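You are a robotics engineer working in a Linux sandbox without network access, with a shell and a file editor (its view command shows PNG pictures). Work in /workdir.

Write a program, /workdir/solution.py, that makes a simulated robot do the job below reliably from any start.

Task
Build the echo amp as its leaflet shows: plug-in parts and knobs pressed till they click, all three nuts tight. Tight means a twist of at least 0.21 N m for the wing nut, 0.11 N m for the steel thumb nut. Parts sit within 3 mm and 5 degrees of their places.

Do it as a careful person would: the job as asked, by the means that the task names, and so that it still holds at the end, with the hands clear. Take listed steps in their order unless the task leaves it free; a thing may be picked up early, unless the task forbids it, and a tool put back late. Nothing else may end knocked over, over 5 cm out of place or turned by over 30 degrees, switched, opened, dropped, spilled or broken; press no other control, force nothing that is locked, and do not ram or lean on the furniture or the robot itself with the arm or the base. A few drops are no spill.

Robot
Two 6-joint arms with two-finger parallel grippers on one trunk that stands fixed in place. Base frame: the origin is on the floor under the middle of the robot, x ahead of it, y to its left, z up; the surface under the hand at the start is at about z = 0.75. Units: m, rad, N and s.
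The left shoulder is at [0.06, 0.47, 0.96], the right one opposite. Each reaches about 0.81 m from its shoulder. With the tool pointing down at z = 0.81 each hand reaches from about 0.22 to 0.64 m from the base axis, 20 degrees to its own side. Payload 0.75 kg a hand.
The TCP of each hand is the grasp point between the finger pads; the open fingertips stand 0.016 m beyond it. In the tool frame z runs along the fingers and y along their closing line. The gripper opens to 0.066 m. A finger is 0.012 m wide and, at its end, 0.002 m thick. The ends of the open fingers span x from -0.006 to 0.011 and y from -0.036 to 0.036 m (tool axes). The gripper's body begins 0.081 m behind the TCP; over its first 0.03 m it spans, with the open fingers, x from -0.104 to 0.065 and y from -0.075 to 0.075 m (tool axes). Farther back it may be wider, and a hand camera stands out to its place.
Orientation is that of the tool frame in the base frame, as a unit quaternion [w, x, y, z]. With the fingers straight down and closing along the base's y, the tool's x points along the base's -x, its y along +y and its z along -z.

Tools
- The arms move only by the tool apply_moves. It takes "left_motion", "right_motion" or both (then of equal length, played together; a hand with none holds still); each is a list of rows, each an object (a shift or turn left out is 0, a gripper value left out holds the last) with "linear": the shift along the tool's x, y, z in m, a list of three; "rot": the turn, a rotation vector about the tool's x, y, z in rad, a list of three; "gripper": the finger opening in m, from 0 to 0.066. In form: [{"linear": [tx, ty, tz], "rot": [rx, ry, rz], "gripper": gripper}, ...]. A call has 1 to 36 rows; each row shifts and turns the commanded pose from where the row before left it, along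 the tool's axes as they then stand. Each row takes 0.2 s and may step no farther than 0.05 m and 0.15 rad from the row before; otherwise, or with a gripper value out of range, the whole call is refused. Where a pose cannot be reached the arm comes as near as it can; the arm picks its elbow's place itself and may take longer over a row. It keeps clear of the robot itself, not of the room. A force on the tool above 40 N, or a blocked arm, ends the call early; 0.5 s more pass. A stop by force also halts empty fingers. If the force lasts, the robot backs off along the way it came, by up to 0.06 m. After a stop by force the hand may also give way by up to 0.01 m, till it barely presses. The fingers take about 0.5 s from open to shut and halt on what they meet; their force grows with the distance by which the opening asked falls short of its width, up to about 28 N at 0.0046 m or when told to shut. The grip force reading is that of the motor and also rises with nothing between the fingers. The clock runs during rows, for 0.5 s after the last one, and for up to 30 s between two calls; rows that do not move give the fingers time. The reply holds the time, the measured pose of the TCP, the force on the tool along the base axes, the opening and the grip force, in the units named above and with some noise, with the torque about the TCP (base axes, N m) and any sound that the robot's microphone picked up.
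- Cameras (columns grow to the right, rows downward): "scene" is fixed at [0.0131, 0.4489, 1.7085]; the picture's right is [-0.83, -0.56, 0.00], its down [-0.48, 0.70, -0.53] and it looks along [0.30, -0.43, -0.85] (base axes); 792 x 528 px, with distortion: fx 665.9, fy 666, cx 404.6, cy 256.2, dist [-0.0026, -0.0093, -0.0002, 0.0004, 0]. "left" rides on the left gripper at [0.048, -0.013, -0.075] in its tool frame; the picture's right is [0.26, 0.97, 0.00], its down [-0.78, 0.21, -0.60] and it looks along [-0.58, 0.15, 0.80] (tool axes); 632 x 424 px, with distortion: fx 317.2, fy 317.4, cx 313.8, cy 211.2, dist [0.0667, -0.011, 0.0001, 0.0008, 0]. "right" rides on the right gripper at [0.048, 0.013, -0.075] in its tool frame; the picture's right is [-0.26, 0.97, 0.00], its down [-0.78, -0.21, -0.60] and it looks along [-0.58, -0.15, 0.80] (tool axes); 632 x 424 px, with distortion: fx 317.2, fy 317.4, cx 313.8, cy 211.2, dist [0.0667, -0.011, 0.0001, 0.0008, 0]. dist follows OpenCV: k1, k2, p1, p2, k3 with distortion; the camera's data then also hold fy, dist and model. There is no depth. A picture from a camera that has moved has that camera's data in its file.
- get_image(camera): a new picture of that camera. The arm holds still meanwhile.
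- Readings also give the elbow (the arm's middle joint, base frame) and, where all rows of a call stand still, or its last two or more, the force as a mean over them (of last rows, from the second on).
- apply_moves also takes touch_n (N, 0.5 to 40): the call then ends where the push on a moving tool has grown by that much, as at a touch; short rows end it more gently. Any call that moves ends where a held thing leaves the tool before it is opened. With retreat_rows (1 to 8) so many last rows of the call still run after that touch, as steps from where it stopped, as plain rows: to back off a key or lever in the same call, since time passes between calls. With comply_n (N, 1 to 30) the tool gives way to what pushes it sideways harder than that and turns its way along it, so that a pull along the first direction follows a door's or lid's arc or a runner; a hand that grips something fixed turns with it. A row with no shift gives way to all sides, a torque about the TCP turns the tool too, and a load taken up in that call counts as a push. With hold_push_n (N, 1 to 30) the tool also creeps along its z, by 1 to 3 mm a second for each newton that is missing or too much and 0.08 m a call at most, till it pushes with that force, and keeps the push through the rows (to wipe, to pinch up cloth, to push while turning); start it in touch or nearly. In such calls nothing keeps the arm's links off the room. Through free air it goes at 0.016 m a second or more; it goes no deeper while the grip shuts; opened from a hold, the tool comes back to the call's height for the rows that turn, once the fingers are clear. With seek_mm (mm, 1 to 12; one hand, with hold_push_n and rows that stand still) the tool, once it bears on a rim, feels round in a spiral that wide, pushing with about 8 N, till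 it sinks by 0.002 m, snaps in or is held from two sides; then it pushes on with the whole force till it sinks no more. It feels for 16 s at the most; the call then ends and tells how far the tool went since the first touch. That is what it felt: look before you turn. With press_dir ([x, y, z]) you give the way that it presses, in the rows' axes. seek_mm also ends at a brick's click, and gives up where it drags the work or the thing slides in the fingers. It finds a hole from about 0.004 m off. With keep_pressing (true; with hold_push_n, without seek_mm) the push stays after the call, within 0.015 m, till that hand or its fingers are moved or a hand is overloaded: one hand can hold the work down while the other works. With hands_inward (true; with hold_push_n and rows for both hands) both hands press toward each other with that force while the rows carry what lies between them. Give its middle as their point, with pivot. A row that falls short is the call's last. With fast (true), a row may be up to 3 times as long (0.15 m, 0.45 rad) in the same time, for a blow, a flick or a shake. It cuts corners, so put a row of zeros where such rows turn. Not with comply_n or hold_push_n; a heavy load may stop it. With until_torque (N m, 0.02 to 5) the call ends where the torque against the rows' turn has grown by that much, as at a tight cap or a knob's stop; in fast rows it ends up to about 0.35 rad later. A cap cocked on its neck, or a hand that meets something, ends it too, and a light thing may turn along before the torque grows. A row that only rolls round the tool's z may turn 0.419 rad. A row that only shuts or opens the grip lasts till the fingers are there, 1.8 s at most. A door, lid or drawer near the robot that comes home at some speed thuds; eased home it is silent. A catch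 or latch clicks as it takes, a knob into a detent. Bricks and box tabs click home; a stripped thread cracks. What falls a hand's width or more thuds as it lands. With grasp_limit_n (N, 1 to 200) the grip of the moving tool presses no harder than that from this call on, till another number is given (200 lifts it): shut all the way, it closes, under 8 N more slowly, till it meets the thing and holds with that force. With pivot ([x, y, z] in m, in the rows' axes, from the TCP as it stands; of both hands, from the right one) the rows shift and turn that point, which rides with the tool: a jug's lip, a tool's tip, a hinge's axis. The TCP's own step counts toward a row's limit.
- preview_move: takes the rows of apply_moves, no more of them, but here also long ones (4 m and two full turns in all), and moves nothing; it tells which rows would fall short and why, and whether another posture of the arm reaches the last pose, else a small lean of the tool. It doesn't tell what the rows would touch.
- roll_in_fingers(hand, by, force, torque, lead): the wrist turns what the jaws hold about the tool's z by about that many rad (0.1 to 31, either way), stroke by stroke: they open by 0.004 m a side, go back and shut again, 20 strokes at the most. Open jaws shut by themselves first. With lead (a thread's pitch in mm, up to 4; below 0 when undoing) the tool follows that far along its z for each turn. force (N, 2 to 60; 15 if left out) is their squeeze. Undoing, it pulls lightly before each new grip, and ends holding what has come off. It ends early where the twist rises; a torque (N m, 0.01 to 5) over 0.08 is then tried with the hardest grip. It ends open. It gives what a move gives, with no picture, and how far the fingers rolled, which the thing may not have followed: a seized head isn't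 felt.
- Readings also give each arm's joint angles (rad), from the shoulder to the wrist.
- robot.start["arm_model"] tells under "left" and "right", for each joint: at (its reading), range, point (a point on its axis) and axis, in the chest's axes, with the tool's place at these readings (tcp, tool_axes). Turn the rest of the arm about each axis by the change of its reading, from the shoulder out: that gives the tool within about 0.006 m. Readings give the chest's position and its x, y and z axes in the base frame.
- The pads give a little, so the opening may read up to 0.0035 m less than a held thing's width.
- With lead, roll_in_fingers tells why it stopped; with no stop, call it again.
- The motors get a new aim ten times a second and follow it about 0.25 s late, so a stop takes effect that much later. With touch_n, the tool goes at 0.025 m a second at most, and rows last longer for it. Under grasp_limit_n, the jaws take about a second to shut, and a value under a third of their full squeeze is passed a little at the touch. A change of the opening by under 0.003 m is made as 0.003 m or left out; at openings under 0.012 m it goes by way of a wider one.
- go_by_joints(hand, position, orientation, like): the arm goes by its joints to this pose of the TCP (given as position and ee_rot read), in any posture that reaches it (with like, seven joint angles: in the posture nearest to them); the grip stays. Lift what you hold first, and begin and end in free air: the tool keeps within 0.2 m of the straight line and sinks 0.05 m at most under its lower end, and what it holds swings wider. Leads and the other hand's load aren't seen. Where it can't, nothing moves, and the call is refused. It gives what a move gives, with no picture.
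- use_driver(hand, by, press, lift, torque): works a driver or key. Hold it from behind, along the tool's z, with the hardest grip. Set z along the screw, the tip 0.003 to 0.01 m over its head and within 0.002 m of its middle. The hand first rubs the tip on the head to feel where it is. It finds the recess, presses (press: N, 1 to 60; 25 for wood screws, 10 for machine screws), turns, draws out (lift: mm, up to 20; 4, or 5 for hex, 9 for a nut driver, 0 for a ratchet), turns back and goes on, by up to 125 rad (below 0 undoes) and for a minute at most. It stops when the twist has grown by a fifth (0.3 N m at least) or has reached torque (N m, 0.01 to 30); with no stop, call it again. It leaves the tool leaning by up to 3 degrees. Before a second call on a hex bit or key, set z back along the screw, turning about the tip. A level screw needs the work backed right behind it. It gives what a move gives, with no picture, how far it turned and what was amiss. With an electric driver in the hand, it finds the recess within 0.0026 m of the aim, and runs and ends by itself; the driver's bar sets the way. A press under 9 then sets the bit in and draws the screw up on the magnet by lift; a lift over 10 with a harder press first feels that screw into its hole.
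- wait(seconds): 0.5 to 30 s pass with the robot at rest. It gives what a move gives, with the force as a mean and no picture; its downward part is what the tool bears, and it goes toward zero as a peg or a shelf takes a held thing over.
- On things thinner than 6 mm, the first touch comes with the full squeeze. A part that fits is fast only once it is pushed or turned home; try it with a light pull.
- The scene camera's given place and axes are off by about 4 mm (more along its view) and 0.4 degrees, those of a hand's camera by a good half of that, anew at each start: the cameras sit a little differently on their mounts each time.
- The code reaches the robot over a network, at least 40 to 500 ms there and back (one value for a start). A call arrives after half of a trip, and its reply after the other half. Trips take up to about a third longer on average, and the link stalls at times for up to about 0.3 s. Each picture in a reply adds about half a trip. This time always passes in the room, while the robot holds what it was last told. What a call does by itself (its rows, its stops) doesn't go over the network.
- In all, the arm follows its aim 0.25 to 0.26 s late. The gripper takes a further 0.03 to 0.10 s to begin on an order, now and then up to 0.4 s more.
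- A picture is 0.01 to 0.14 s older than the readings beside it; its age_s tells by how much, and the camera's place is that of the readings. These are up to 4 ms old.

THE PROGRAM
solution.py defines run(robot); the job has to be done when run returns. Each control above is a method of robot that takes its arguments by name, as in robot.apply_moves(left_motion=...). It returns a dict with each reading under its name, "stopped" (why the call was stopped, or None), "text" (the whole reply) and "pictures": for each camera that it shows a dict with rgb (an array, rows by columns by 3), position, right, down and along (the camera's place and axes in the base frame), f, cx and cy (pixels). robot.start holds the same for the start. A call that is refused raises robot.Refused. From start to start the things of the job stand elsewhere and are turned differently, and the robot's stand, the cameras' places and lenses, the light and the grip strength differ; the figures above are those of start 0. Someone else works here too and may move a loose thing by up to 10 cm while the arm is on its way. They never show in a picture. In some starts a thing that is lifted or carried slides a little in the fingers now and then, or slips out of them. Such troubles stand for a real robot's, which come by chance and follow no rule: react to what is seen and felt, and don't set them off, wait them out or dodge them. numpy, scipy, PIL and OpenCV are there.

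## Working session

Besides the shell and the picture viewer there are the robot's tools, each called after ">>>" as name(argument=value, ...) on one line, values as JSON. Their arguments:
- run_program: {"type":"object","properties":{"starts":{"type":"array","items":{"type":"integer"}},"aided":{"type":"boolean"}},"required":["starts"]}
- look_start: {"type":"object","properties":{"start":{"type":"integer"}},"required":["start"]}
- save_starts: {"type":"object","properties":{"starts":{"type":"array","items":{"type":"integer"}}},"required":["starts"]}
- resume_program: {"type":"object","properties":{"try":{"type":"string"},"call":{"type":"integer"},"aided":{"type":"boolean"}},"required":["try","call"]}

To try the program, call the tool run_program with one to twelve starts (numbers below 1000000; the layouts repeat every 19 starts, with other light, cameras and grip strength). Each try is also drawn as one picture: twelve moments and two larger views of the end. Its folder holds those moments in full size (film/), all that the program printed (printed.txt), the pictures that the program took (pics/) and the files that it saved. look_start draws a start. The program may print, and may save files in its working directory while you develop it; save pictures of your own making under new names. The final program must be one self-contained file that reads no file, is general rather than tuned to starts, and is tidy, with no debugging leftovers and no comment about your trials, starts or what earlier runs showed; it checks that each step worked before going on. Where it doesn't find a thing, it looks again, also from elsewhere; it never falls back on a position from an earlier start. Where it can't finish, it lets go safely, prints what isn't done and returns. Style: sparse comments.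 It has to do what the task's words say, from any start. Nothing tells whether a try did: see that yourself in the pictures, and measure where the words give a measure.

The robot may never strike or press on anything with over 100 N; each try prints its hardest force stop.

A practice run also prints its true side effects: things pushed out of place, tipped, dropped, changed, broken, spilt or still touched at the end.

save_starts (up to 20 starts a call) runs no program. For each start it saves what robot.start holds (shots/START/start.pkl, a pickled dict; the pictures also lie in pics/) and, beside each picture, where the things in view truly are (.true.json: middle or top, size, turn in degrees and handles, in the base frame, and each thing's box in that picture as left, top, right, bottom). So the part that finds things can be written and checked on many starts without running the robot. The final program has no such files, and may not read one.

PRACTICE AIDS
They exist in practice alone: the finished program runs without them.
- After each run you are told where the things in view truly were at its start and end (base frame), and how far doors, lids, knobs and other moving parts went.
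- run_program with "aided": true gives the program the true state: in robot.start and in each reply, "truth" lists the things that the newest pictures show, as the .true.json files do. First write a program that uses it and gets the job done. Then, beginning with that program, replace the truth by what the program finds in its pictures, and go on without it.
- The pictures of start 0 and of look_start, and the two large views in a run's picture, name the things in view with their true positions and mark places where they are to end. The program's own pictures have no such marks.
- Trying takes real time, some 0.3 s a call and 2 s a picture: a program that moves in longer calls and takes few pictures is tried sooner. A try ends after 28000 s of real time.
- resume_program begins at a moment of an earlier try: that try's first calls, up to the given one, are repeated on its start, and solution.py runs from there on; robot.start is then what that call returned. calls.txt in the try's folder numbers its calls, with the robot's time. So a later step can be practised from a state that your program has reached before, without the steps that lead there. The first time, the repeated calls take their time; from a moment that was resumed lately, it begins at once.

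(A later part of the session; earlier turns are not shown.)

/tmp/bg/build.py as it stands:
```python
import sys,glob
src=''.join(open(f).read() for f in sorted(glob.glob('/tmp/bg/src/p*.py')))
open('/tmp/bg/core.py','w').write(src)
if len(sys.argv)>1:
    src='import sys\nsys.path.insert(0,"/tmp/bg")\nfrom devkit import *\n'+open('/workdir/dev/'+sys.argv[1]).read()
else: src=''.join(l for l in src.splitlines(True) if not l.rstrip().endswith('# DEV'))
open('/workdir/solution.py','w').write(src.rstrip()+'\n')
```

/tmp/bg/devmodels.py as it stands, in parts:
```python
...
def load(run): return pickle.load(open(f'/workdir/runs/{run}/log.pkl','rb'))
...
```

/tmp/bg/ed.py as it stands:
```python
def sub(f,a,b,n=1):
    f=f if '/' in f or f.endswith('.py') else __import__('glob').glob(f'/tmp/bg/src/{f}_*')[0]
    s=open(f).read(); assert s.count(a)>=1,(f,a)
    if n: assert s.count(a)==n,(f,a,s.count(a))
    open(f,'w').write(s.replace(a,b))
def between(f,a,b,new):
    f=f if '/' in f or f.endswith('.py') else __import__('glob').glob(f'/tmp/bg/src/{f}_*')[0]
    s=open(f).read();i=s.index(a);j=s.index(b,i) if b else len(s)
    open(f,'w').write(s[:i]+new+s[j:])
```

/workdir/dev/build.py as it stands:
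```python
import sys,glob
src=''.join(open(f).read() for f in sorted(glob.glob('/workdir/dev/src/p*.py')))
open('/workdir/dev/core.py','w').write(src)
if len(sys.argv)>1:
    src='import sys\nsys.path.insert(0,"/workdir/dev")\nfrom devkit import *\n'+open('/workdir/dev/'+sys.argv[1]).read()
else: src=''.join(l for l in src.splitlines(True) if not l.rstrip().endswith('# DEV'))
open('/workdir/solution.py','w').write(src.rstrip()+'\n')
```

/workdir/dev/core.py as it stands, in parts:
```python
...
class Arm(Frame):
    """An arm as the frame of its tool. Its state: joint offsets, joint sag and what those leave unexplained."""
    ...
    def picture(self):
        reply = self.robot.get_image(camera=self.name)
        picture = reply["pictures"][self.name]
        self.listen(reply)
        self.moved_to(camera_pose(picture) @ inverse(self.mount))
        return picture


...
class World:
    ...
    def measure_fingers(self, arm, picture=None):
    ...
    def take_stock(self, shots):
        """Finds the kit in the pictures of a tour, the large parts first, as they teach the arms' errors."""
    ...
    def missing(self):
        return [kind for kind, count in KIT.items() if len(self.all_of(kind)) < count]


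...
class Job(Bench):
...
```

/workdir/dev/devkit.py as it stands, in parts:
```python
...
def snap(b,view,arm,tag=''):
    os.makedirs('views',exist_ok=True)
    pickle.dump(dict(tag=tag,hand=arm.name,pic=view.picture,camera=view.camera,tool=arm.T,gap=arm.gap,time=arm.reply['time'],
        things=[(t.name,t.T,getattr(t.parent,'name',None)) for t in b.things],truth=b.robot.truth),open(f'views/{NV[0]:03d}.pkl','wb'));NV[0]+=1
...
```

```bash
cd /workdir/runs; for d in 066_* 067_* 068_*; do echo $d $(stat -c %y $d/solution.py | cut -c12-19) $(stat -c %y $d/tour1.pkl | cut -c12-19) $(stat -c %y $d/s1_0.state 2>/dev/null | cut -c12-19) $(stat -c %y $d/joints.log | cut -c12-19); done; ls -la 068_start251/.link; diff 067_start250/solution.py 068_start251/solution.py | head
```

```text
066_start225 12:02:24 12:03:32 12:11:26 12:35:01
066_start228 12:02:30 12:03:36 12:10:48 12:37:38
066_start229 12:02:30 12:03:41 12:11:40 12:36:17
066_start230 12:02:49 12:03:59 12:11:13 12:38:00
066_start231 12:03:10 12:04:18 12:12:29 12:23:32
066_start232 12:02:23 12:03:37 12:11:46 12:38:42
066_start233 12:02:58 12:04:09 12:12:16 12:38:09
066_start234 12:02:57 12:04:04 12:11:31 12:35:06
066_start235 12:03:18 12:04:21 12:11:50 12:34:02
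066_start236 12:02:50 12:04:01 12:11:52 12:33:42
066_start237 12:03:23 12:04:28 12:12:20 12:35:34
066_start238 12:03:24 12:04:30 12:12:31 12:38:54
067_start239 12:47:10 12:48:18 12:57:35 13:20:54
067_start240 12:47:35 12:48:44 12:56:36 13:20:26
067_start241 12:47:09 12:48:15 12:55:44 13:19:32
067_start242 12:47:36 12:48:46 12:56:26 13:21:11
067_start243 12:47:10 12:48:15 12:55:50 13:19:23
067_start244 12:48:02 12:49:10 12:57:04 13:28:22
067_start245 12:48:01 12:49:04 12:57:03 13:21:47
067_start246 12:47:36 12:48:46 12:56:45 13:20:52
067_start247 12:48:02 12:49:05 12:56:47 13:22:53
067_start248 12:47:09 12:48:16 12:55:46 13:17:18
067_start250 12:48:02 12:49:08 12:57:07 13:17:40
067_start254 12:47:36 12:48:42 12:55:54 13:16:17
068_start249 13:42:13 13:43:17 13:58:43 14:33:46
068_start251 13:42:14 13:43:22 13:43:19
068_start252 13:42:13 13:43:19 13:43:17
068_start253 13:41:35 13:42:47 13:42:45
068_start255 13:41:10 13:42:20 13:42:18
068_start256 13:41:43 13:42:55 13:42:52
068_start257 13:41:43 13:42:52 13:42:50
068_start258 13:41:09 13:42:26 13:42:25
068_start259 13:41:02 13:42:18 13:58:22 14:24:32
068_start260 13:41:11 13:42:27 13:58:31 14:34:04
068_start261 13:42:06 13:43:16 13:43:13
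068_start262 13:41:41 13:42:53 13:42:50
total 492
drwxr-xr-x 2 agent agent 4096 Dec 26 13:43 .
drwxr-xr-x 4 agent agent 4096 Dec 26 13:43 ..
-rw-r--r-- 1 agent agent 5538 Jan  1  1970 answer0
-rw-r--r-- 1 agent agent 4064 Jan  1  1970 answer1
-rw-r--r-- 1 agent agent 4064 Jan  1  1970 answer10
-rw-r--r-- 1 agent agent 2441 Jan  1  1970 answer11
-rw-r--r-- 1 agent agent 4062 Jan  1  1970 answer12
-rw-r--r-- 1 agent agent 2441 Jan  1  1970 answer13
-rw-r--r-- 1 agent agent 4072 Jan  1  1970 answer14
-rw-r--r-- 1 agent agent 2441 Jan  1  1970 answer15
-rw-r--r-- 1 agent agent 4062 Jan  1  1970 answer16
-rw-r--r-- 1 agent agent 2441 Jan  1  1970 answer17
-rw-r--r-- 1 agent agent 4074 Jan  1  1970 answer18
-rw-r--r-- 1 agent agent 2441 Jan  1  1970 answer19
-rw-r--r-- 1 agent agent 4066 Jan  1  1970 answer2
-rw-r--r-- 1 agent agent 4070 Jan  1  1970 answer20
-rw-r--r-- 1 agent agent 2441 Jan  1  1970 answer21
-rw-r--r-- 1 agent agent 4060 Jan  1  1970 answer22
-rw-r--r-- 1 agent agent 2441 Jan  1  1970 answer23
-rw-r--r-- 1 agent agent 4066 Jan  1  1970 answer24
-rw-r--r-- 1 agent agent 2441 Jan  1  1970 answer25
-rw-r--r-- 1 agent agent 4060 Jan  1  1970 answer26
-rw-r--r-- 1 agent agent 2441 Jan  1  1970 answer27
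-rw-r--r-- 1 agent agent 4070 Jan  1  1970 answer28
-rw-r--r-- 1 agent agent 2441 Jan  1  1970 answer29
-rw-r--r-- 1 agent agent 2441 Jan  1  1970 answer3
-rw-r--r-- 1 agent agent 4068 Jan  1  1970 answer30
-rw-r--r-- 1 agent agent 4070 Jan  1  1970 answer31
-rw-r--r-- 1 agent agent 2443 Jan  1  1970 answer32
-rw-r--r-- 1 agent agent 4068 Jan  1  1970 answer33
-rw-r--r-- 1 agent agent 2443 Jan  1  1970 answer34
-rw-r--r-- 1 agent agent 4058 Jan  1  1970 answer35
-rw-r--r-- 1 agent agent 2443 Jan  1  1970 answer36
-rw-r--r-- 1 agent agent 4068 Jan  1  1970 answer37
-rw-r--r-- 1 agent agent 2443 Jan  1  1970 answer38
-rw-r--r-- 1 agent agent 4076 Jan  1  1970 answer39
-rw-r--r-- 1 agent agent 4058 Jan  1  1970 answer4
-rw-r--r-- 1 agent agent 2443 Jan  1  1970 answer40
-rw-r--r-- 1 agent agent 4074 Jan  1  1970 answer41
-rw-r--r-- 1 agent agent 2443 Jan  1  1970 answer42
-rw-r--r-- 1 agent agent 4074 Jan  1  1970 answer43
-rw-r--r-- 1 agent agent 2443 Jan  1  1970 answer44
-rw-r--r-- 1 agent agent 4076 Jan  1  1970 answer45
-rw-r--r-- 1 agent agent 2443 Jan  1  1970 answer46
-rw-r--r-- 1 agent agent 4060 Jan  1  1970 answer47
-rw-r--r-- 1 agent agent 2443 Jan  1  1970 answer48
-rw-r--r-- 1 agent agent 4070 Jan  1  1970 answer49
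-rw-r--r-- 1 agent agent 2441 Jan  1  1970 answer5
-rw-r--r-- 1 agent agent 2443 Jan  1  1970 answer50
-rw-r--r-- 1 agent agent 4072 Jan  1  1970 answer51
-rw-r--r-- 1 agent agent 2443 Jan  1  1970 answer52
-rw-r--r-- 1 agent agent 4068 Jan  1  1970 answer53
-rw-r--r-- 1 agent agent 2443 Jan  1  1970 answer54
-rw-r--r-- 1 agent agent 4080 Jan  1  1970 answer55
-rw-r--r-- 1 agent agent 2443 Jan  1  1970 answer56
-rw-r--r-- 1 agent agent 4076 Jan  1  1970 answer57
-rw-r--r-- 1 agent agent 2443 Jan  1  1970 answer58
-rw-r--r-- 1 agent agent 4048 Jan  1  1970 answer6
-rw-r--r-- 1 agent agent 2441 Jan  1  1970 answer7
-rw-r--r-- 1 agent agent 4052 Jan  1  1970 answer8
-rw-r--r-- 1 agent agent 2441 Jan  1  1970 answer9
-rw-r--r-- 1 agent agent 1012 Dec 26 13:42 call1
-rw-r--r-- 1 agent agent 1206 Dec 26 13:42 call10
-rw-r--r-- 1 agent agent   64 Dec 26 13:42 call11
-rw-r--r-- 1 agent agent  840 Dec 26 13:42 call12
-rw-r--r-- 1 agent agent   64 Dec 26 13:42 call13
-rw-r--r-- 1 agent agent 1029 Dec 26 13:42 call14
-rw-r--r-- 1 agent agent   64 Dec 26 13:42 call15
-rw-r--r-- 1 agent agent 1034 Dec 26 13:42 call16
-rw-r--r-- 1 agent agent   64 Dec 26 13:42 call17
-rw-r--r-- 1 agent agent 2627 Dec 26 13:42 call18
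-rw-r--r-- 1 agent agent   64 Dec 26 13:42 call19
-rw-r--r-- 1 agent agent  832 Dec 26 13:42 call2
-rw-r--r-- 1 agent agent  672 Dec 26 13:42 call20
-rw-r--r-- 1 agent agent   64 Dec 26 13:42 call21
-rw-r--r-- 1 agent agent  677 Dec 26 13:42 call22
-rw-r--r-- 1 agent agent   64 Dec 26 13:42 call23
-rw-r--r-- 1 agent agent 5005 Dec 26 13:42 call24
-rw-r--r-- 1 agent agent   64 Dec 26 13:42 call25
-rw-r--r-- 1 agent agent  668 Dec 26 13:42 call26
-rw-r--r-- 1 agent agent   64 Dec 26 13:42 call27
-rw-r--r-- 1 agent agent  676 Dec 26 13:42 call28
-rw-r--r-- 1 agent agent   64 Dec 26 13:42 call29
-rw-r--r-- 1 agent agent   64 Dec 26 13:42 call3
-rw-r--r-- 1 agent agent 2030 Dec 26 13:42 call30
-rw-r--r-- 1 agent agent 2060 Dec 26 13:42 call31
-rw-r--r-- 1 agent agent   65 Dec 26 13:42 call32
-rw-r--r-- 1 agent agent 1007 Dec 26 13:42 call33
-rw-r--r-- 1 agent agent   65 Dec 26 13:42 call34
-rw-r--r-- 1 agent agent 1227 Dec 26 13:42 call35
-rw-r--r-- 1 agent agent   65 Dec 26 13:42 call36
-rw-r--r-- 1 agent agent 1034 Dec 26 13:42 call37
-rw-r--r-- 1 agent agent   65 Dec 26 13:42 call38
-rw-r--r-- 1 agent agent 1223 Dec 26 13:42 call39
-rw-r--r-- 1 agent agent 1010 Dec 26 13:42 call4
-rw-r--r-- 1 agent agent   65 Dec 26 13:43 call40
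-rw-r--r-- 1 agent agent  837 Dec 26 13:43 call41
-rw-r--r-- 1 agent agent   65 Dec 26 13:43 call42
-rw-r--r-- 1 agent agent 1030 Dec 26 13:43 call43
-rw-r--r-- 1 agent agent   65 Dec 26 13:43 call44
-rw-r--r-- 1 agent agent 1029 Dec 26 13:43 call45
-rw-r--r-- 1 agent agent   65 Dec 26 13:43 call46
-rw-r--r-- 1 agent agent 2626 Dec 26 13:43 call47
-rw-r--r-- 1 agent agent   65 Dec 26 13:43 call48
-rw-r--r-- 1 agent agent  854 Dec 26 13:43 call49
-rw-r--r-- 1 agent agent   64 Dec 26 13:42 call5
-rw-r--r-- 1 agent agent   65 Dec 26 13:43 call50
-rw-r--r-- 1 agent agent  850 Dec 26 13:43 call51
-rw-r--r-- 1 agent agent   65 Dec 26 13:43 call52
-rw-r--r-- 1 agent agent 5178 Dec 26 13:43 call53
-rw-r--r-- 1 agent agent   65 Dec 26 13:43 call54
-rw-r--r-- 1 agent agent  672 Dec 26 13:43 call55
-rw-r--r-- 1 agent agent   65 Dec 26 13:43 call56
-rw-r--r-- 1 agent agent  847 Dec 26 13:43 call57
-rw-r--r-- 1 agent agent   65 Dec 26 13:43 call58
-rw-r--r-- 1 agent agent 1200 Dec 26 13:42 call6
-rw-r--r-- 1 agent agent   64 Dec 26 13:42 call7
-rw-r--r-- 1 agent agent 1030 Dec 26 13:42 call8
-rw-r--r-- 1 agent agent   64 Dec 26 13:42 call9
-rw-r--r-- 1 agent agent    6 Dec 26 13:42 pid
-rw-r--r-- 1 agent agent    0 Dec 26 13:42 up
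4c4,41
< def run(robot): drive(robot)
---
> import random
> def run(robot):
>     seed=int(robot.start['pictures']['scene']['rgb'].sum());rng=random.Random(seed)
>     todo={NUT,KNOB} if rng.random()<.6 else set(rng.sample([WING,FUSE,RELAY,CAP,SINK,BLUE_MODULE],2))|{KNOB}
>     _enter=Bench.enter
>     def enter(self,arm,site):
>         if site.kind in todo and (site.kind is not KNOB or rng.random()<.5):
```

```bash
cd /workdir/dev; cat > t53.py <<'E'
# t53.py run : first take_stock offline, with cpu time
from devkit import *
import resource
start,log=pickle.load(open(glob.glob(f'/workdir/runs/{sys.argv[1]}/tour1.pkl')[0],'rb'))
un=lambda p: dict(p,rgb=cv2.imdecode(p['rgb'],1))
start['pictures']={k:un(p) for k,p in start['pictures'].items()}
class R(Dummy): pass
r=R();r.start=start;r.truth=None
b=Job(r)
for arm in b.arms: b.measure_fingers(arm,start['pictures'][arm.name])
shots=[(b.arms[e['hand']=='right'],dict(e['reply'],text=''),un(e['pic'])) for e in log]
Arm.pause=lambda s:None
t=time.process_time();w=time.time()
if len(sys.argv)>2:
    import cProfile,pstats
    p=cProfile.Profile();p.runcall(b.take_stock,shots);print();pstats.Stats(p).sort_stats('cumtime').print_stats(35)
else: b.take_stock(shots)
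print('\ncpu',round(time.process_time()-t),'wall',round(time.time()-w),'MB',resource.getrusage(0).ru_maxrss//1024,b.missing())
E
python3 t53.py 068_start251 p | cut -c1-160
```

```text
|hood 1.51* 0.54 0.45|main 1.35* 0.16|tone 1.28* 0.18 0.10|ring 1.39* 0.11 0.09|heat 1.66* 0.80 0.73|clam 1.70* 0.75 0.65|blue 1.17* 0.47 0.39|red  1.19* 0.44 0
         28515566 function calls (28509648 primitive calls) in 67.967 seconds

   Ordered by: cumulative time
   List reduced from 377 to 35 due to restriction <35>

   ncalls  tottime  percall  cumtime  percall filename:lineno(function)
        1    0.003    0.003   67.967   67.967 /workdir/dev/core.py:1880(take_stock)
       29    0.002    0.000   63.462    2.188 /workdir/dev/core.py:1444(find)
       14    0.000    0.000   56.136    4.010 /workdir/dev/core.py:1777(candidates)
8467/3915    0.006    0.000   44.901    0.011 {built-in method builtins.max}
      295    0.000    0.000   44.899    0.152 /workdir/dev/core.py:1448(best_of)
      975    0.003    0.000   44.897    0.046 /workdir/dev/core.py:1449(<genexpr>)
      680    0.035    0.000   44.894    0.066 /workdir/dev/core.py:1420(examine)
     4702    3.045    0.001   42.838    0.009 /workdir/dev/core.py:768(track)
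    12077    1.234    0.000   27.589    0.002 /workdir/dev/core.py:711(edges)
    33036    3.779    0.000   26.775    0.001 /workdir/dev/core.py:690(render)
    67007    9.838    0.000   20.668    0.000 /workdir/dev/core.py:230(cast)
      211    0.007    0.000   18.116    0.086 /workdir/dev/core.py:1434(leads)
      339    0.121    0.000   11.689    0.034 /workdir/dev/core.py:1343(slide)
     8882    0.087    0.000    8.096    0.001 /workdir/dev/core.py:1336(stencil)
        1    0.000    0.000    7.845    7.845 /workdir/dev/core.py:1757(anchor)
        2    0.002    0.001    7.386    3.693 /workdir/dev/core.py:1747(sightings)
    17984    5.743    0.000    5.743    0.000 {matchTemplate}
   933474    5.700    0.000    5.700    0.000 {method 'reduce' of 'numpy.ufunc' objects}
   220393    4.297    0.000    5.303    0.000 /workdir/dev/core.py:604(bend)
    33812    0.146    0.000    4.511    0.000 /workdir/dev/core.py:668(rays)
       29    0.462    0.016    4.413    0.152 /workdir/dev/core.py:1396(seeds)
    33812    0.601    0.000    4.365    0.000 /workdir/dev/core.py:615(rays)
    19036    0.955    0.000    4.197    0.000 /workdir/dev/core.py:736(response)
   661744    0.245    0.000    3.802    0.000 {method 'sum' of 'numpy.ndarray' objects}
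    28802    0.274    0.000    3.613    0.000 /workdir/dev/core.py:706(normals)
      491    2.056    0.004    3.439    0.007 /workdir/dev/core.py:1316(plan)
     2279    0.053    0.000    3.356    0.001 /workdir/dev/core.py:1361(judge)
    72213    0.065    0.000    3.338    0.000 /workdir/dev/core.py:665(project)
    85145    1.069    0.000    3.191    0.000 /workdir/dev/core.py:612(project)
   138529    2.734    0.000    2.734    0.000 {built-in method numpy._core._multiarray_umath.c_einsum}
      243    0.005    0.000    2.659    0.011 /workdir/dev/core.py:1410(best_scans)
     5832    0.026    0.000    2.650    0.000 /workdir/dev/core.py:1371(sharpness)
     2311    0.289    0.000    2.552    0.001 /workdir/dev/core.py:745(best_shift)



cpu 68 wall 68 MB 378 []
```

```bash
cd /workdir/dev; python3 t53.py 068_start251 | tail -1; python3 - <<'E'
import resource
import numpy,scipy,cv2
print(resource.getrusage(0).ru_maxrss//1024)
from scipy.optimize import minimize
from scipy.spatial import ConvexHull
print(resource.getrusage(0).ru_maxrss//1024)
import core
print(resource.getrusage(0).ru_maxrss//1024)
E
cat src/p3_vision.py; head -30 src/p1_geom.py
```

```text
cpu 65 wall 65 MB 379 []
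45
89
99
# ---------------------------------------------------------------- seeing

# Stresses differences of hue over those of brightness, which shadows make too.
HUES = np.float32(np.eye(3) - 0.67 * np.outer(unit(BENCH[:3]), unit(BENCH[:3])))


def shade(rgb):
    """Two hues and the brightness of colours, as logarithms against the table's."""
    logs = np.log((np.asarray(rgb, np.float32)[..., :3] + 14) / (np.float32(BENCH[:3]) + 14))
    return logs @ np.float32([[1, 0, 1 / 3], [-1, -1, 1 / 3], [0, 1, 1 / 3]])


def strangeness(shades):
    """From 0 for bare table, lit or in shadow, to 1 for anything else."""
    light = np.maximum(shades[..., 2] - 0.15, 0) / 0.08 + np.maximum(-0.55 - shades[..., 2], 0) / 0.2
    return 1 - np.exp(-(((shades[..., 0] / 0.04) ** 2 + (shades[..., 1] / 0.06) ** 2) ** 2 + light ** 2))


def likeness(shades, colour):
    """How well shades of a picture pass for a colour."""
    colour = np.asarray(colour, np.float32)
    own, mirrors = shade(colour), colour[..., 3] > 0
    hue = np.where(mirrors, 0.16, 0.13 + 0.3 * np.hypot(own[..., 0], own[..., 1]))
    off = shades - own
    light = np.where(mirrors, np.where(off[..., 2] > 0, 0.2, 1.1), 0.65)
    return np.exp(-(off[..., 0] ** 2 + off[..., 1] ** 2) / hue ** 2 - (off[..., 2] / light) ** 2)


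def pixel_grid(columns, rows):
    return np.stack(np.meshgrid(columns, rows), -1).astype(np.float32)


class Lens:
    def __init__(self, picture):
        self.focal = np.array([picture["f"], picture.get("fy", picture["f"])], float)
        self.centre = np.array([picture["cx"], picture["cy"]], float)
        self.dist = np.array(picture.get("dist", np.zeros(5)), float)
        self.size = np.array(picture["rgb"].shape[1::-1])

    def bend(self, n):
        k1, k2, p1, p2, k3 = self.dist
        x, y = n[..., 0], n[..., 1]
        r2 = np.minimum(x * x + y * y, 3.0)
        gain = 1 + r2 * (k1 + r2 * (k2 + r2 * k3))
        return np.stack([x * gain + 2 * p1 * x * y + p2 * (r2 + 2 * x * x),
                         y * gain + 2 * p2 * x * y + p1 * (r2 + 2 * y * y)], -1)

    def project(self, points):
        return self.bend(points[..., :2] / np.maximum(points[..., 2:], 1.0)) * self.focal + self.centre

    def rays(self, pixels):
        target = (np.asarray(pixels, float) - self.centre) / self.focal
        n = target
        for _ in range(4):
            n = n + target - self.bend(n)
        return unit(np.concatenate([n, np.ones_like(n[..., :1])], -1))

    def inside(self, pixels, margin=2):
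        return ((pixels > margin) & (pixels < self.size - 1 - margin)).all(-1)


def sample(image, pixels):
    pixels = np.asarray(pixels, np.float32)
    return cv2.remap(image, pixels[..., 0], pixels[..., 1], cv2.INTER_LINEAR, borderMode=cv2.BORDER_CONSTANT)


class Fit:
    """A pose found in a picture, with what the picture alone tells about it."""

    def __init__(self, T, info=None, pull=None, share=0.0, count=0):
        self.T, self.share, self.count = T, share, count
        self.info = np.zeros((6, 6)) if info is None else info
        self.pull = np.zeros(6) if pull is None else pull


class View:
    """A picture, the pose of its camera and the bodies (shape, pose) of the hand that took it."""

    def __init__(self, picture, camera, own=(), gain=None):
        self.lens, self.camera, self.own = Lens(picture), camera, list(own)
        self.rgb = np.ascontiguousarray(picture["rgb"], np.uint8)
        self.gain = self.balance(gain)
        self.slopes = [cv2.Scharr(self.rgb, cv2.CV_16S, dx, 1 - dx) for dx in (1, 0)]

    def balance(self, usual):
        """The gains that give the table its known colour. They stay near the camera's usual ones, if those are known."""
        pixels = pixel_grid(*(np.arange(4, size, 8) for size in self.lens.size))
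        x, y, _ = self.on_level(pixels, TABLE_Z).T
        colours = self.rgb[4::8, 4::8][((x > TABLE_EDGE) & (x < 560) & (y > -540) & (y < 430)).T]
        gain, tolerances = (np.ones(3, np.float32), (0.16, 0.08, 0.04)) if usual is None else (usual, (0.045, 0.03))
        for tolerance in tolerances:
            shades = shade(colours * gain)
            bare = (norm(shades[:, :2]) < tolerance) & (shades[:, 2] > -0.6)
            if bare.sum() > 200:
                gain = gain * np.float32(BENCH[:3] / np.median(colours[bare] * gain, axis=0))
        return gain

    def shades(self, pixels):
        return shade(sample(self.rgb, pixels) * self.gain)

    def project(self, points):
        return self.lens.project(apply(inverse(self.camera), points))

    def rays(self, pixels):
        return self.lens.rays(pixels) @ self.camera[:3, :3].T

    def on_level(self, pixels, z):
        rays, eye = self.rays(pixels), self.camera[:3, 3]
        return eye + rays * (z - eye[2]) / np.minimum(rays[..., 2:], -1e-3)

    def shows(self, point, radius=0.0):
        local = apply(inverse(self.camera), point)
        return local[Z] > 20 and self.lens.inside(self.lens.project(local), -radius * self.lens.focal[0] / local[Z])

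    def hand_bodies(self):
        return [(shape, self.camera @ T) for shape, T in self.own]

    def cover(self, bodies):
        """Marks the pixels that these bodies or the hand cover."""
        mask = np.zeros(self.lens.size[::-1], np.uint8)
        for shape, T in list(bodies) + self.hand_bodies():
            for hull in shape.hulls if self.shows(apply(T, shape.middle), 1.7 * shape.radius) else ():
                cv2.fillConvexPoly(mask, cv2.convexHull(self.project(apply(T, hull)).round().astype(np.int32)), 1)
        return mask

    def render(self, rays, bodies):
        """Along each ray: the distance, the index of the body (-1 for the table) and its colour."""
        eye = self.camera[:3, 3]
        depth, index = np.full(len(rays), 1e5), np.full(len(rays), -1)
        colour = np.tile(np.array(BENCH, float), (len(rays), 1))
        for k, (shape, T) in enumerate(bodies):
            offset = apply(T, shape.middle) - eye
            near = np.nonzero(offset @ offset - (rays @ offset) ** 2 < shape.radius ** 2)[0]
            if len(near):
                i, t, solid, normal = shape.cast(apply(inverse(T), eye), rays[near] @ T[:3, :3])
                front = t < depth[near[i]]
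                i = near[i[front]]
                depth[i], index[i], colour[i] = t[front], k, shape.colours[solid[front]]
                colour[i, :3] *= np.where(colour[i, 3] < 0, 0.9, 0.76 + 0.24 * normal[front] @ T[2, :3])[:, None]
        return depth, index, colour

    def normals(self, points, tangents):
        pixels = self.project(points)
        step = self.project(points + 0.1 * tangents) - pixels
        return pixels, unit(step[:, ::-1] * (1, -1)), 10 * norm(step)

    def edges(self, shape, T, others, most=700):
        """The shape's visible edge points with the step in colour that is expected across them."""
        eye = self.camera[:3, 3]
        local, tangents = shape.outline(apply(inverse(T), eye))
        points = apply(T, local)
        pixels, normals, scale = self.normals(points, tangents @ T[:3, :3].T)
        lot = np.arange(len(points)) * 0.6180339887 % 1
        ahead = (points - eye) @ self.camera[:3, 2] > 20
        keep = np.nonzero(ahead & self.lens.inside(pixels) & (lot < scale * shape.step / 2.5))[0]
        bodies = [(shape, T)] + list(others) + self.hand_bodies()
        depth = self.render(unit(points[keep] - eye), bodies)[0]
        keep = keep[depth > norm(points[keep] - eye) - 0.6]
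        keep = keep[np.argsort(lot[keep])[:most]]
        sides = pixels[keep] + normals[keep] * np.array([1.0, -1.0])[:, None, None]
        depth, index, colour = self.render(self.rays(sides.reshape(-1, 2)), bodies)
        depth, index, colour = depth.reshape(2, -1), index.reshape(2, -1), colour.reshape(2, -1, 4)
        step = colour[0, :, :3] - colour[1, :, :3]
        floor = (index < 0).any(0) & (self.on_level(pixels[keep], TABLE_Z)[:, X] < TABLE_EDGE)
        vague = floor | (colour[..., 3].max(0) > 0) | ((index > len(others)).any(0) & (norm(step) < 110))
        hidden = ((index > 0) & (depth < norm(points[keep] - eye) - 2)).any(0)
        good = (norm(step) > 8) & ~hidden
        sure = np.where(vague | (norm(step) < 45), 0, norm(step) / (norm(step @ HUES) ** 2 + 1))[:, None] * (step @ HUES)
        self.kept = keep[good]  # DEV
        return local[keep[good]], tangents[keep[good]], sure[good]

    def response(self, pixels, normals, sure):
        """Strength of the expected edge at pixels (edges by places by 2)."""
        slope = sum(sample(s, pixels) * n[:, None, None] for s, n in zip(self.slopes, normals.T.astype(np.float32)))
        slope *= self.gain / 32
        hues = slope @ HUES
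        size, hue_size = (np.sqrt(np.einsum("npc,npc->np", s, s)) for s in (slope, hues))
        signed = np.einsum("npc,nc->np", hues, sure.astype(np.float32))
        return np.where(sure.any(1)[:, None], np.maximum(1.4 * signed - 0.4 * hue_size * norm(sure)[:, None], 0), size)

    def best_shift(self, pixels, normals, sure, reach):
        """The shift in the picture, within reach pixels, under which the edges match best."""
        pick = np.arange(0, len(pixels), max(1, len(pixels) // 110))
        pixels, normals, sure = pixels[pick], normals[pick], sure[pick]
        steps = np.arange(-reach, reach + 0.1, 1.5 if reach < 25 else 2.0)
        shifts = np.stack(np.meshgrid(steps, steps), -1).reshape(-1, 2)
        shifts = shifts[norm(shifts) <= reach]
        spots = pixels[:, None] + shifts
        strength = self.response(spots, normals, sure)
        across = self.response(spots, normals[:, ::-1] * (1, -1), 0 * sure)
        strength = np.maximum(strength - 0.6 * across, 0)
        score = (strength / (strength + 8)).mean(0) * (1 - 0.1 * (norm(shifts) / reach) ** 2)
        return shifts[score.argmax()], score.max()

    def jacobian(self, points, origin):
        """How pixels move under a twist about origin."""
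        local = apply(inverse(self.camera), points)
        n = local[:, :2] / local[:, 2:]
        axes = self.camera[:3, :3].T
        scale = self.lens.focal * (1 + 2 * self.lens.dist[0] * (n ** 2).sum(1, keepdims=True)) / local[:, 2:]
        by_shift = (axes[:2] - n[..., None] * axes[2]) * scale[..., None]
        return np.concatenate([by_shift, np.cross((points - origin)[:, None], by_shift)], 2)

    def track(self, shape, prior, cov, others=(), reach=0, start=None):
        """Fits the shape's edges to the picture; cov is the covariance of a twist away from prior."""
        T = prior if start is None else start
        stiffness = np.linalg.inv(cov + spread(0.01, 0.005))
        fit = Fit(T)
        for radius in ([0] if reach else []) + ([8.0] if reach > 12 and shape.radius > 50 else []) + [4.0, 2.5, 1.6]:
            if radius != 1.6:
                local, tangents, sure = self.edges(shape, T, others, 700 if radius == 2.5 else 300)
            if len(local) < 8:
                return Fit(T)
            points = apply(T, local)
            pixels, normals, _ = self.normals(points, tangents @ T[:3, :3].T)
            J = self.jacobian(points, T[:3, 3])
            away = twist_between(prior, T)
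            if not radius:
                shift, _ = self.best_shift(pixels, normals, sure, reach)
                J = J.reshape(-1, 6) / np.sqrt(len(local))
                want = np.tile(shift, len(local)) / np.sqrt(len(local))
                T = nudged(T, np.linalg.solve(J.T @ J + stiffness, J.T @ want - stiffness @ away))
                continue
            J = np.einsum("nc,ncj->nj", normals, J)
            offsets = np.arange(-radius - 0.5, radius + 0.6, 0.5)
            strength = self.response(pixels[:, None] + offsets[:, None] * normals[:, None], normals, sure)
            left, mid, right = strength[:, :-2], strength[:, 1:-1], strength[:, 2:]
            peaks = np.where((mid >= left) & (mid > right), mid / (mid + 8), 0)
            places = offsets[1:-1] + 0.25 * (right - left) / np.maximum(2 * mid - left - right, 1e-3)
            twist, rows = np.zeros(6), np.arange(len(local))
            for width in np.linspace(radius, 0.35 * radius, 5):
                miss = places - (J @ twist)[:, None]
                merit = peaks ** 2 / (1 + (miss / width) ** 2) ** 2
                best = merit.argmax(1)
                weight, found = 2 * merit[rows, best], np.where(peaks[rows, best] > 0, places[rows, best], 0)
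                info, pull = J.T @ (J * weight[:, None]), J.T @ (weight * found)
                twist = np.linalg.solve(info + stiffness, pull - stiffness @ away)
            T = nudged(T, twist)
            matched = (np.abs(found - J @ twist) < 1.0) & (peaks[rows, best] > 0.3)
            share = np.average(matched, weights=np.where(sure.any(1), 1, 0.4))
            fit = Fit(T, info, pull - info @ twist, share, int(matched.sum()))
            fit.debug = (self.kept, pixels + normals * found[:, None], normals, weight, matched)  # DEV
        return fit


"""Builds the echo amp. Lengths are in mm, angles in rad, poses are 4 x 4 matrices."""
import itertools
from collections import namedtuple
from contextlib import suppress
from operator import itemgetter

import cv2
import numpy as np
from scipy.linalg import block_diag
from scipy.optimize import minimize
from scipy.spatial import ConvexHull
from scipy.spatial.transform import Rotation

DEG = np.pi / 180
X, Y, Z = 0, 1, 2
UP = np.array([0.0, 0.0, 1.0])
TABLE_Z, TABLE_EDGE = 750.0, 265.0
HANDS = ("left", "right")
first = itemgetter(0)


class Failed(Exception):
    """A step did not work out."""


class Stopped(Failed):
    """The robot ended a move early."""


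class Overloaded(Stopped):
```

```bash
cd /workdir/dev; cat > _p.py <<'E'
from ed import *
sub('p3','''        self.slopes = [cv2.Scharr(self.rgb, cv2.CV_16S, dx, 1 - dx) for dx in (1, 0)]
''','''        if "slopes" not in picture:
            picture["slopes"] = [cv2.Scharr(self.rgb, cv2.CV_16S, dx, 1 - dx) for dx in (1, 0)]
        self.slopes = picture["slopes"]
''')
E
python3 _p.py; sed -i 's/pic=view.picture,/pic={k:v for k,v in view.picture.items() if k!="slopes"},/' devkit.py; python3 build.py e16.py; python3 t53.py 068_start251 | tail -1; cd ../runs; grep -n "FAIL\|DROP\|FOUND\|TRUTH" 068_start249/log.txt 068_start259/log.txt 068_start260/log.txt | cut -c1-260
```

```text
cpu 63 wall 63 MB 300 []
068_start249/log.txt:135:DROP relay [375.   8. 803.]
068_start249/log.txt:139:FAIL Failed('the relay is not in the fingers as it was') check_grip:2025 < insert:2313 < fill:2511 < work:2543
068_start249/log.txt:143:TRUTH tour 2 relay [(array([370.,  12., 782.]), 95.0, 0, 'amp', array([58., 44., 32.]))]
068_start249/log.txt:147:FOUND [(array([379.,   8., 777.]), 0)]
068_start249/log.txt:250:DROP blue module [335.  54. 802.]
068_start249/log.txt:254:FAIL Failed('the blue module is not in the fingers as it was') check_grip:2025 < insert:2313 < fill:2511 < work:2543
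068_start249/log.txt:258:TRUTH tour 3 blue module [(array([327.,  58., 784.]), 95.0, 0, 'amp', array([ 8.,  5., 34.]))]
068_start249/log.txt:262:FOUND [(array([335.,  55., 784.]), 0)]
068_start249/log.txt:409:DROP knob [274. 117. 854.]
068_start249/log.txt:412:FAIL Failed('the knob is not in the fingers as it was') check_grip:2025 < insert:2313 < fill:2511 < work:2543
068_start249/log.txt:416:TRUTH tour 4 knob [(array([282., 235., 758.]), 52.0, 0, 'amp', array([-167.,  -24.,    8.])), (array([621., 346., 758.]), 56.0, 0, 'amp', array([-256.,  321.,    9.]))]
068_start249/log.txt:420:FOUND [(array([653., 394., 758.]), 1), (array([629., 341., 758.]), 1), (array([289., 232., 759.]), 1), (array([280., 109., 821.]), 90)]
068_start249/log.txt:458:FAIL Failed('the knob does not go in') enter:2297 < insert:2313 < fill:2511 < work:2543
068_start249/log.txt:463:TRUTH tour 5 knob [(array([282., 235., 758.]), 52.0, 0, 'amp', array([-168.,  -23.,    8.])), (array([621., 346., 758.]), 56.0, 0, 'amp', array([-255.,  323.,   10.]))]
068_start249/log.txt:466:FOUND [(array([391., 281., 758.]), 180), (array([653., 394., 758.]), 0), (array([629., 341., 758.]), 0), (array([290., 232., 758.]), 0)]
068_start259/log.txt:100:FAIL Failed('no free way for the arm') route:1282 < steer:1931 < travel:1921 < set_down:2039 < lift:2236 < fetch:2244 < insert:2311 < fill:2511 < work:2543
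068_start259/log.txt:160:DROP relay [405. -22. 800.]
068_start259/log.txt:163:FAIL Failed('the relay is not in the fingers as it was') check_grip:2025 < insert:2313 < fill:2511 < work:2543
068_start259/log.txt:167:TRUTH tour 3 relay [(array([409., -15., 782.]), -88.0, 0, 'amp', array([68., 40., 32.]))]
068_start259/log.txt:170:FOUND [(array([408., -16., 778.]), 0)]
068_start259/log.txt:250:DROP blue module [375.  34. 799.]
068_start259/log.txt:253:FAIL Failed('the blue module is not in the fingers as it was') check_grip:2025 < insert:2313 < fill:2511 < work:2543
068_start259/log.txt:257:TRUTH tour 4 blue module [(array([410.,  44., 782.]), -86.0, 90, 'amp', array([10., 47., 32.]))]
068_start259/log.txt:261:FOUND []
068_start259/log.txt:265:FAIL Failed('no blue module is in sight') pick:2498 < fill:2506 < work:2543
068_start259/log.txt:269:TRUTH tour 5 blue module [(array([410.,  44., 782.]), -86.0, 90, 'amp', array([10., 47., 32.]))]
068_start259/log.txt:273:FOUND []
068_start259/log.txt:286:FAIL Failed('no blue module is in sight') pick:2498 < fill:2506 < work:2543
068_start259/log.txt:290:TRUTH tour 6 blue module [(array([410.,  44., 782.]), -86.0, 90, 'amp', array([10., 47., 32.]))]
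068_start259/log.txt:294:FOUND []
068_start259/log.txt:298:FAIL Failed('no blue module is in sight') pick:2498 < fill:2506 < work:2543
068_start259/log.txt:302:TRUTH tour 7 blue module [(array([410.,  44., 782.]), -86.0, 90, 'amp', array([10., 47., 32.]))]
068_start259/log.txt:306:FOUND []
068_start259/log.txt:310:FAIL Failed('no blue module is in sight') pick:2498 < fill:2506 < work:2543
068_start260/log.txt:290:FAIL Failed('the hood is not where it was') lose:1643 < check:1997 < take:2000 < lift:2231 < fetch:2244 < insert:2311 < fill:2511 < work:2543
068_start260/log.txt:309:DROP thumb nut [433. -63. 853.]
068_start260/log.txt:312:FAIL Failed('the thumb nut is not in the fingers as it was') check_grip:2025 < insert:2313 < fill:2511 < work:2543
068_start260/log.txt:316:TRUTH tour 3 thumb nut [(array([ 469., -417.,  755.]), 81.0, 0, 'amp', array([-136.,  339.,    6.])), (array([431., -61., 816.]), 13.0, 0, 'amp', array([-74., -14.,  66.]))]
068_start260/log.txt:320:FOUND [(array([ 469., -419.,  755.]), 0), (array([433., -62., 816.]), 0)]
068_start260/log.txt:369:FAIL Failed('the thumb nut is not where it was') lose:1643 < check:1997 < take:2000 < lift:2231 < fetch:2244 < insert:2311 < fill:2511 < work:2543
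068_start260/log.txt:375:FAIL Failed('no thumb nut is in sight') pick:2498 < fill:2506 < work:2543
068_start260/log.txt:439:DROP knob [367. -44. 855.]
068_start260/log.txt:442:FAIL Failed('the knob is not in the fingers as it was') check_grip:2025 < insert:2313 < fill:2511 < work:2543
068_start260/log.txt:446:TRUTH tour 6 knob [(array([463., 336., 758.]), 54.0, 0, 'amp', array([ -86., -414.,    6.])), (array([364., -44., 819.]), 100.0, 0, 'amp', array([ -8., -29.,  68.])), (array([517., 333., 758.]), -149.0, 0, 'amp', array([-140., -414.,  
068_start260/log.txt:450:FOUND [(array([467., 334., 758.]), 0), (array([522., 331., 758.]), 1), (array([366., -45., 820.]), 0)]
```

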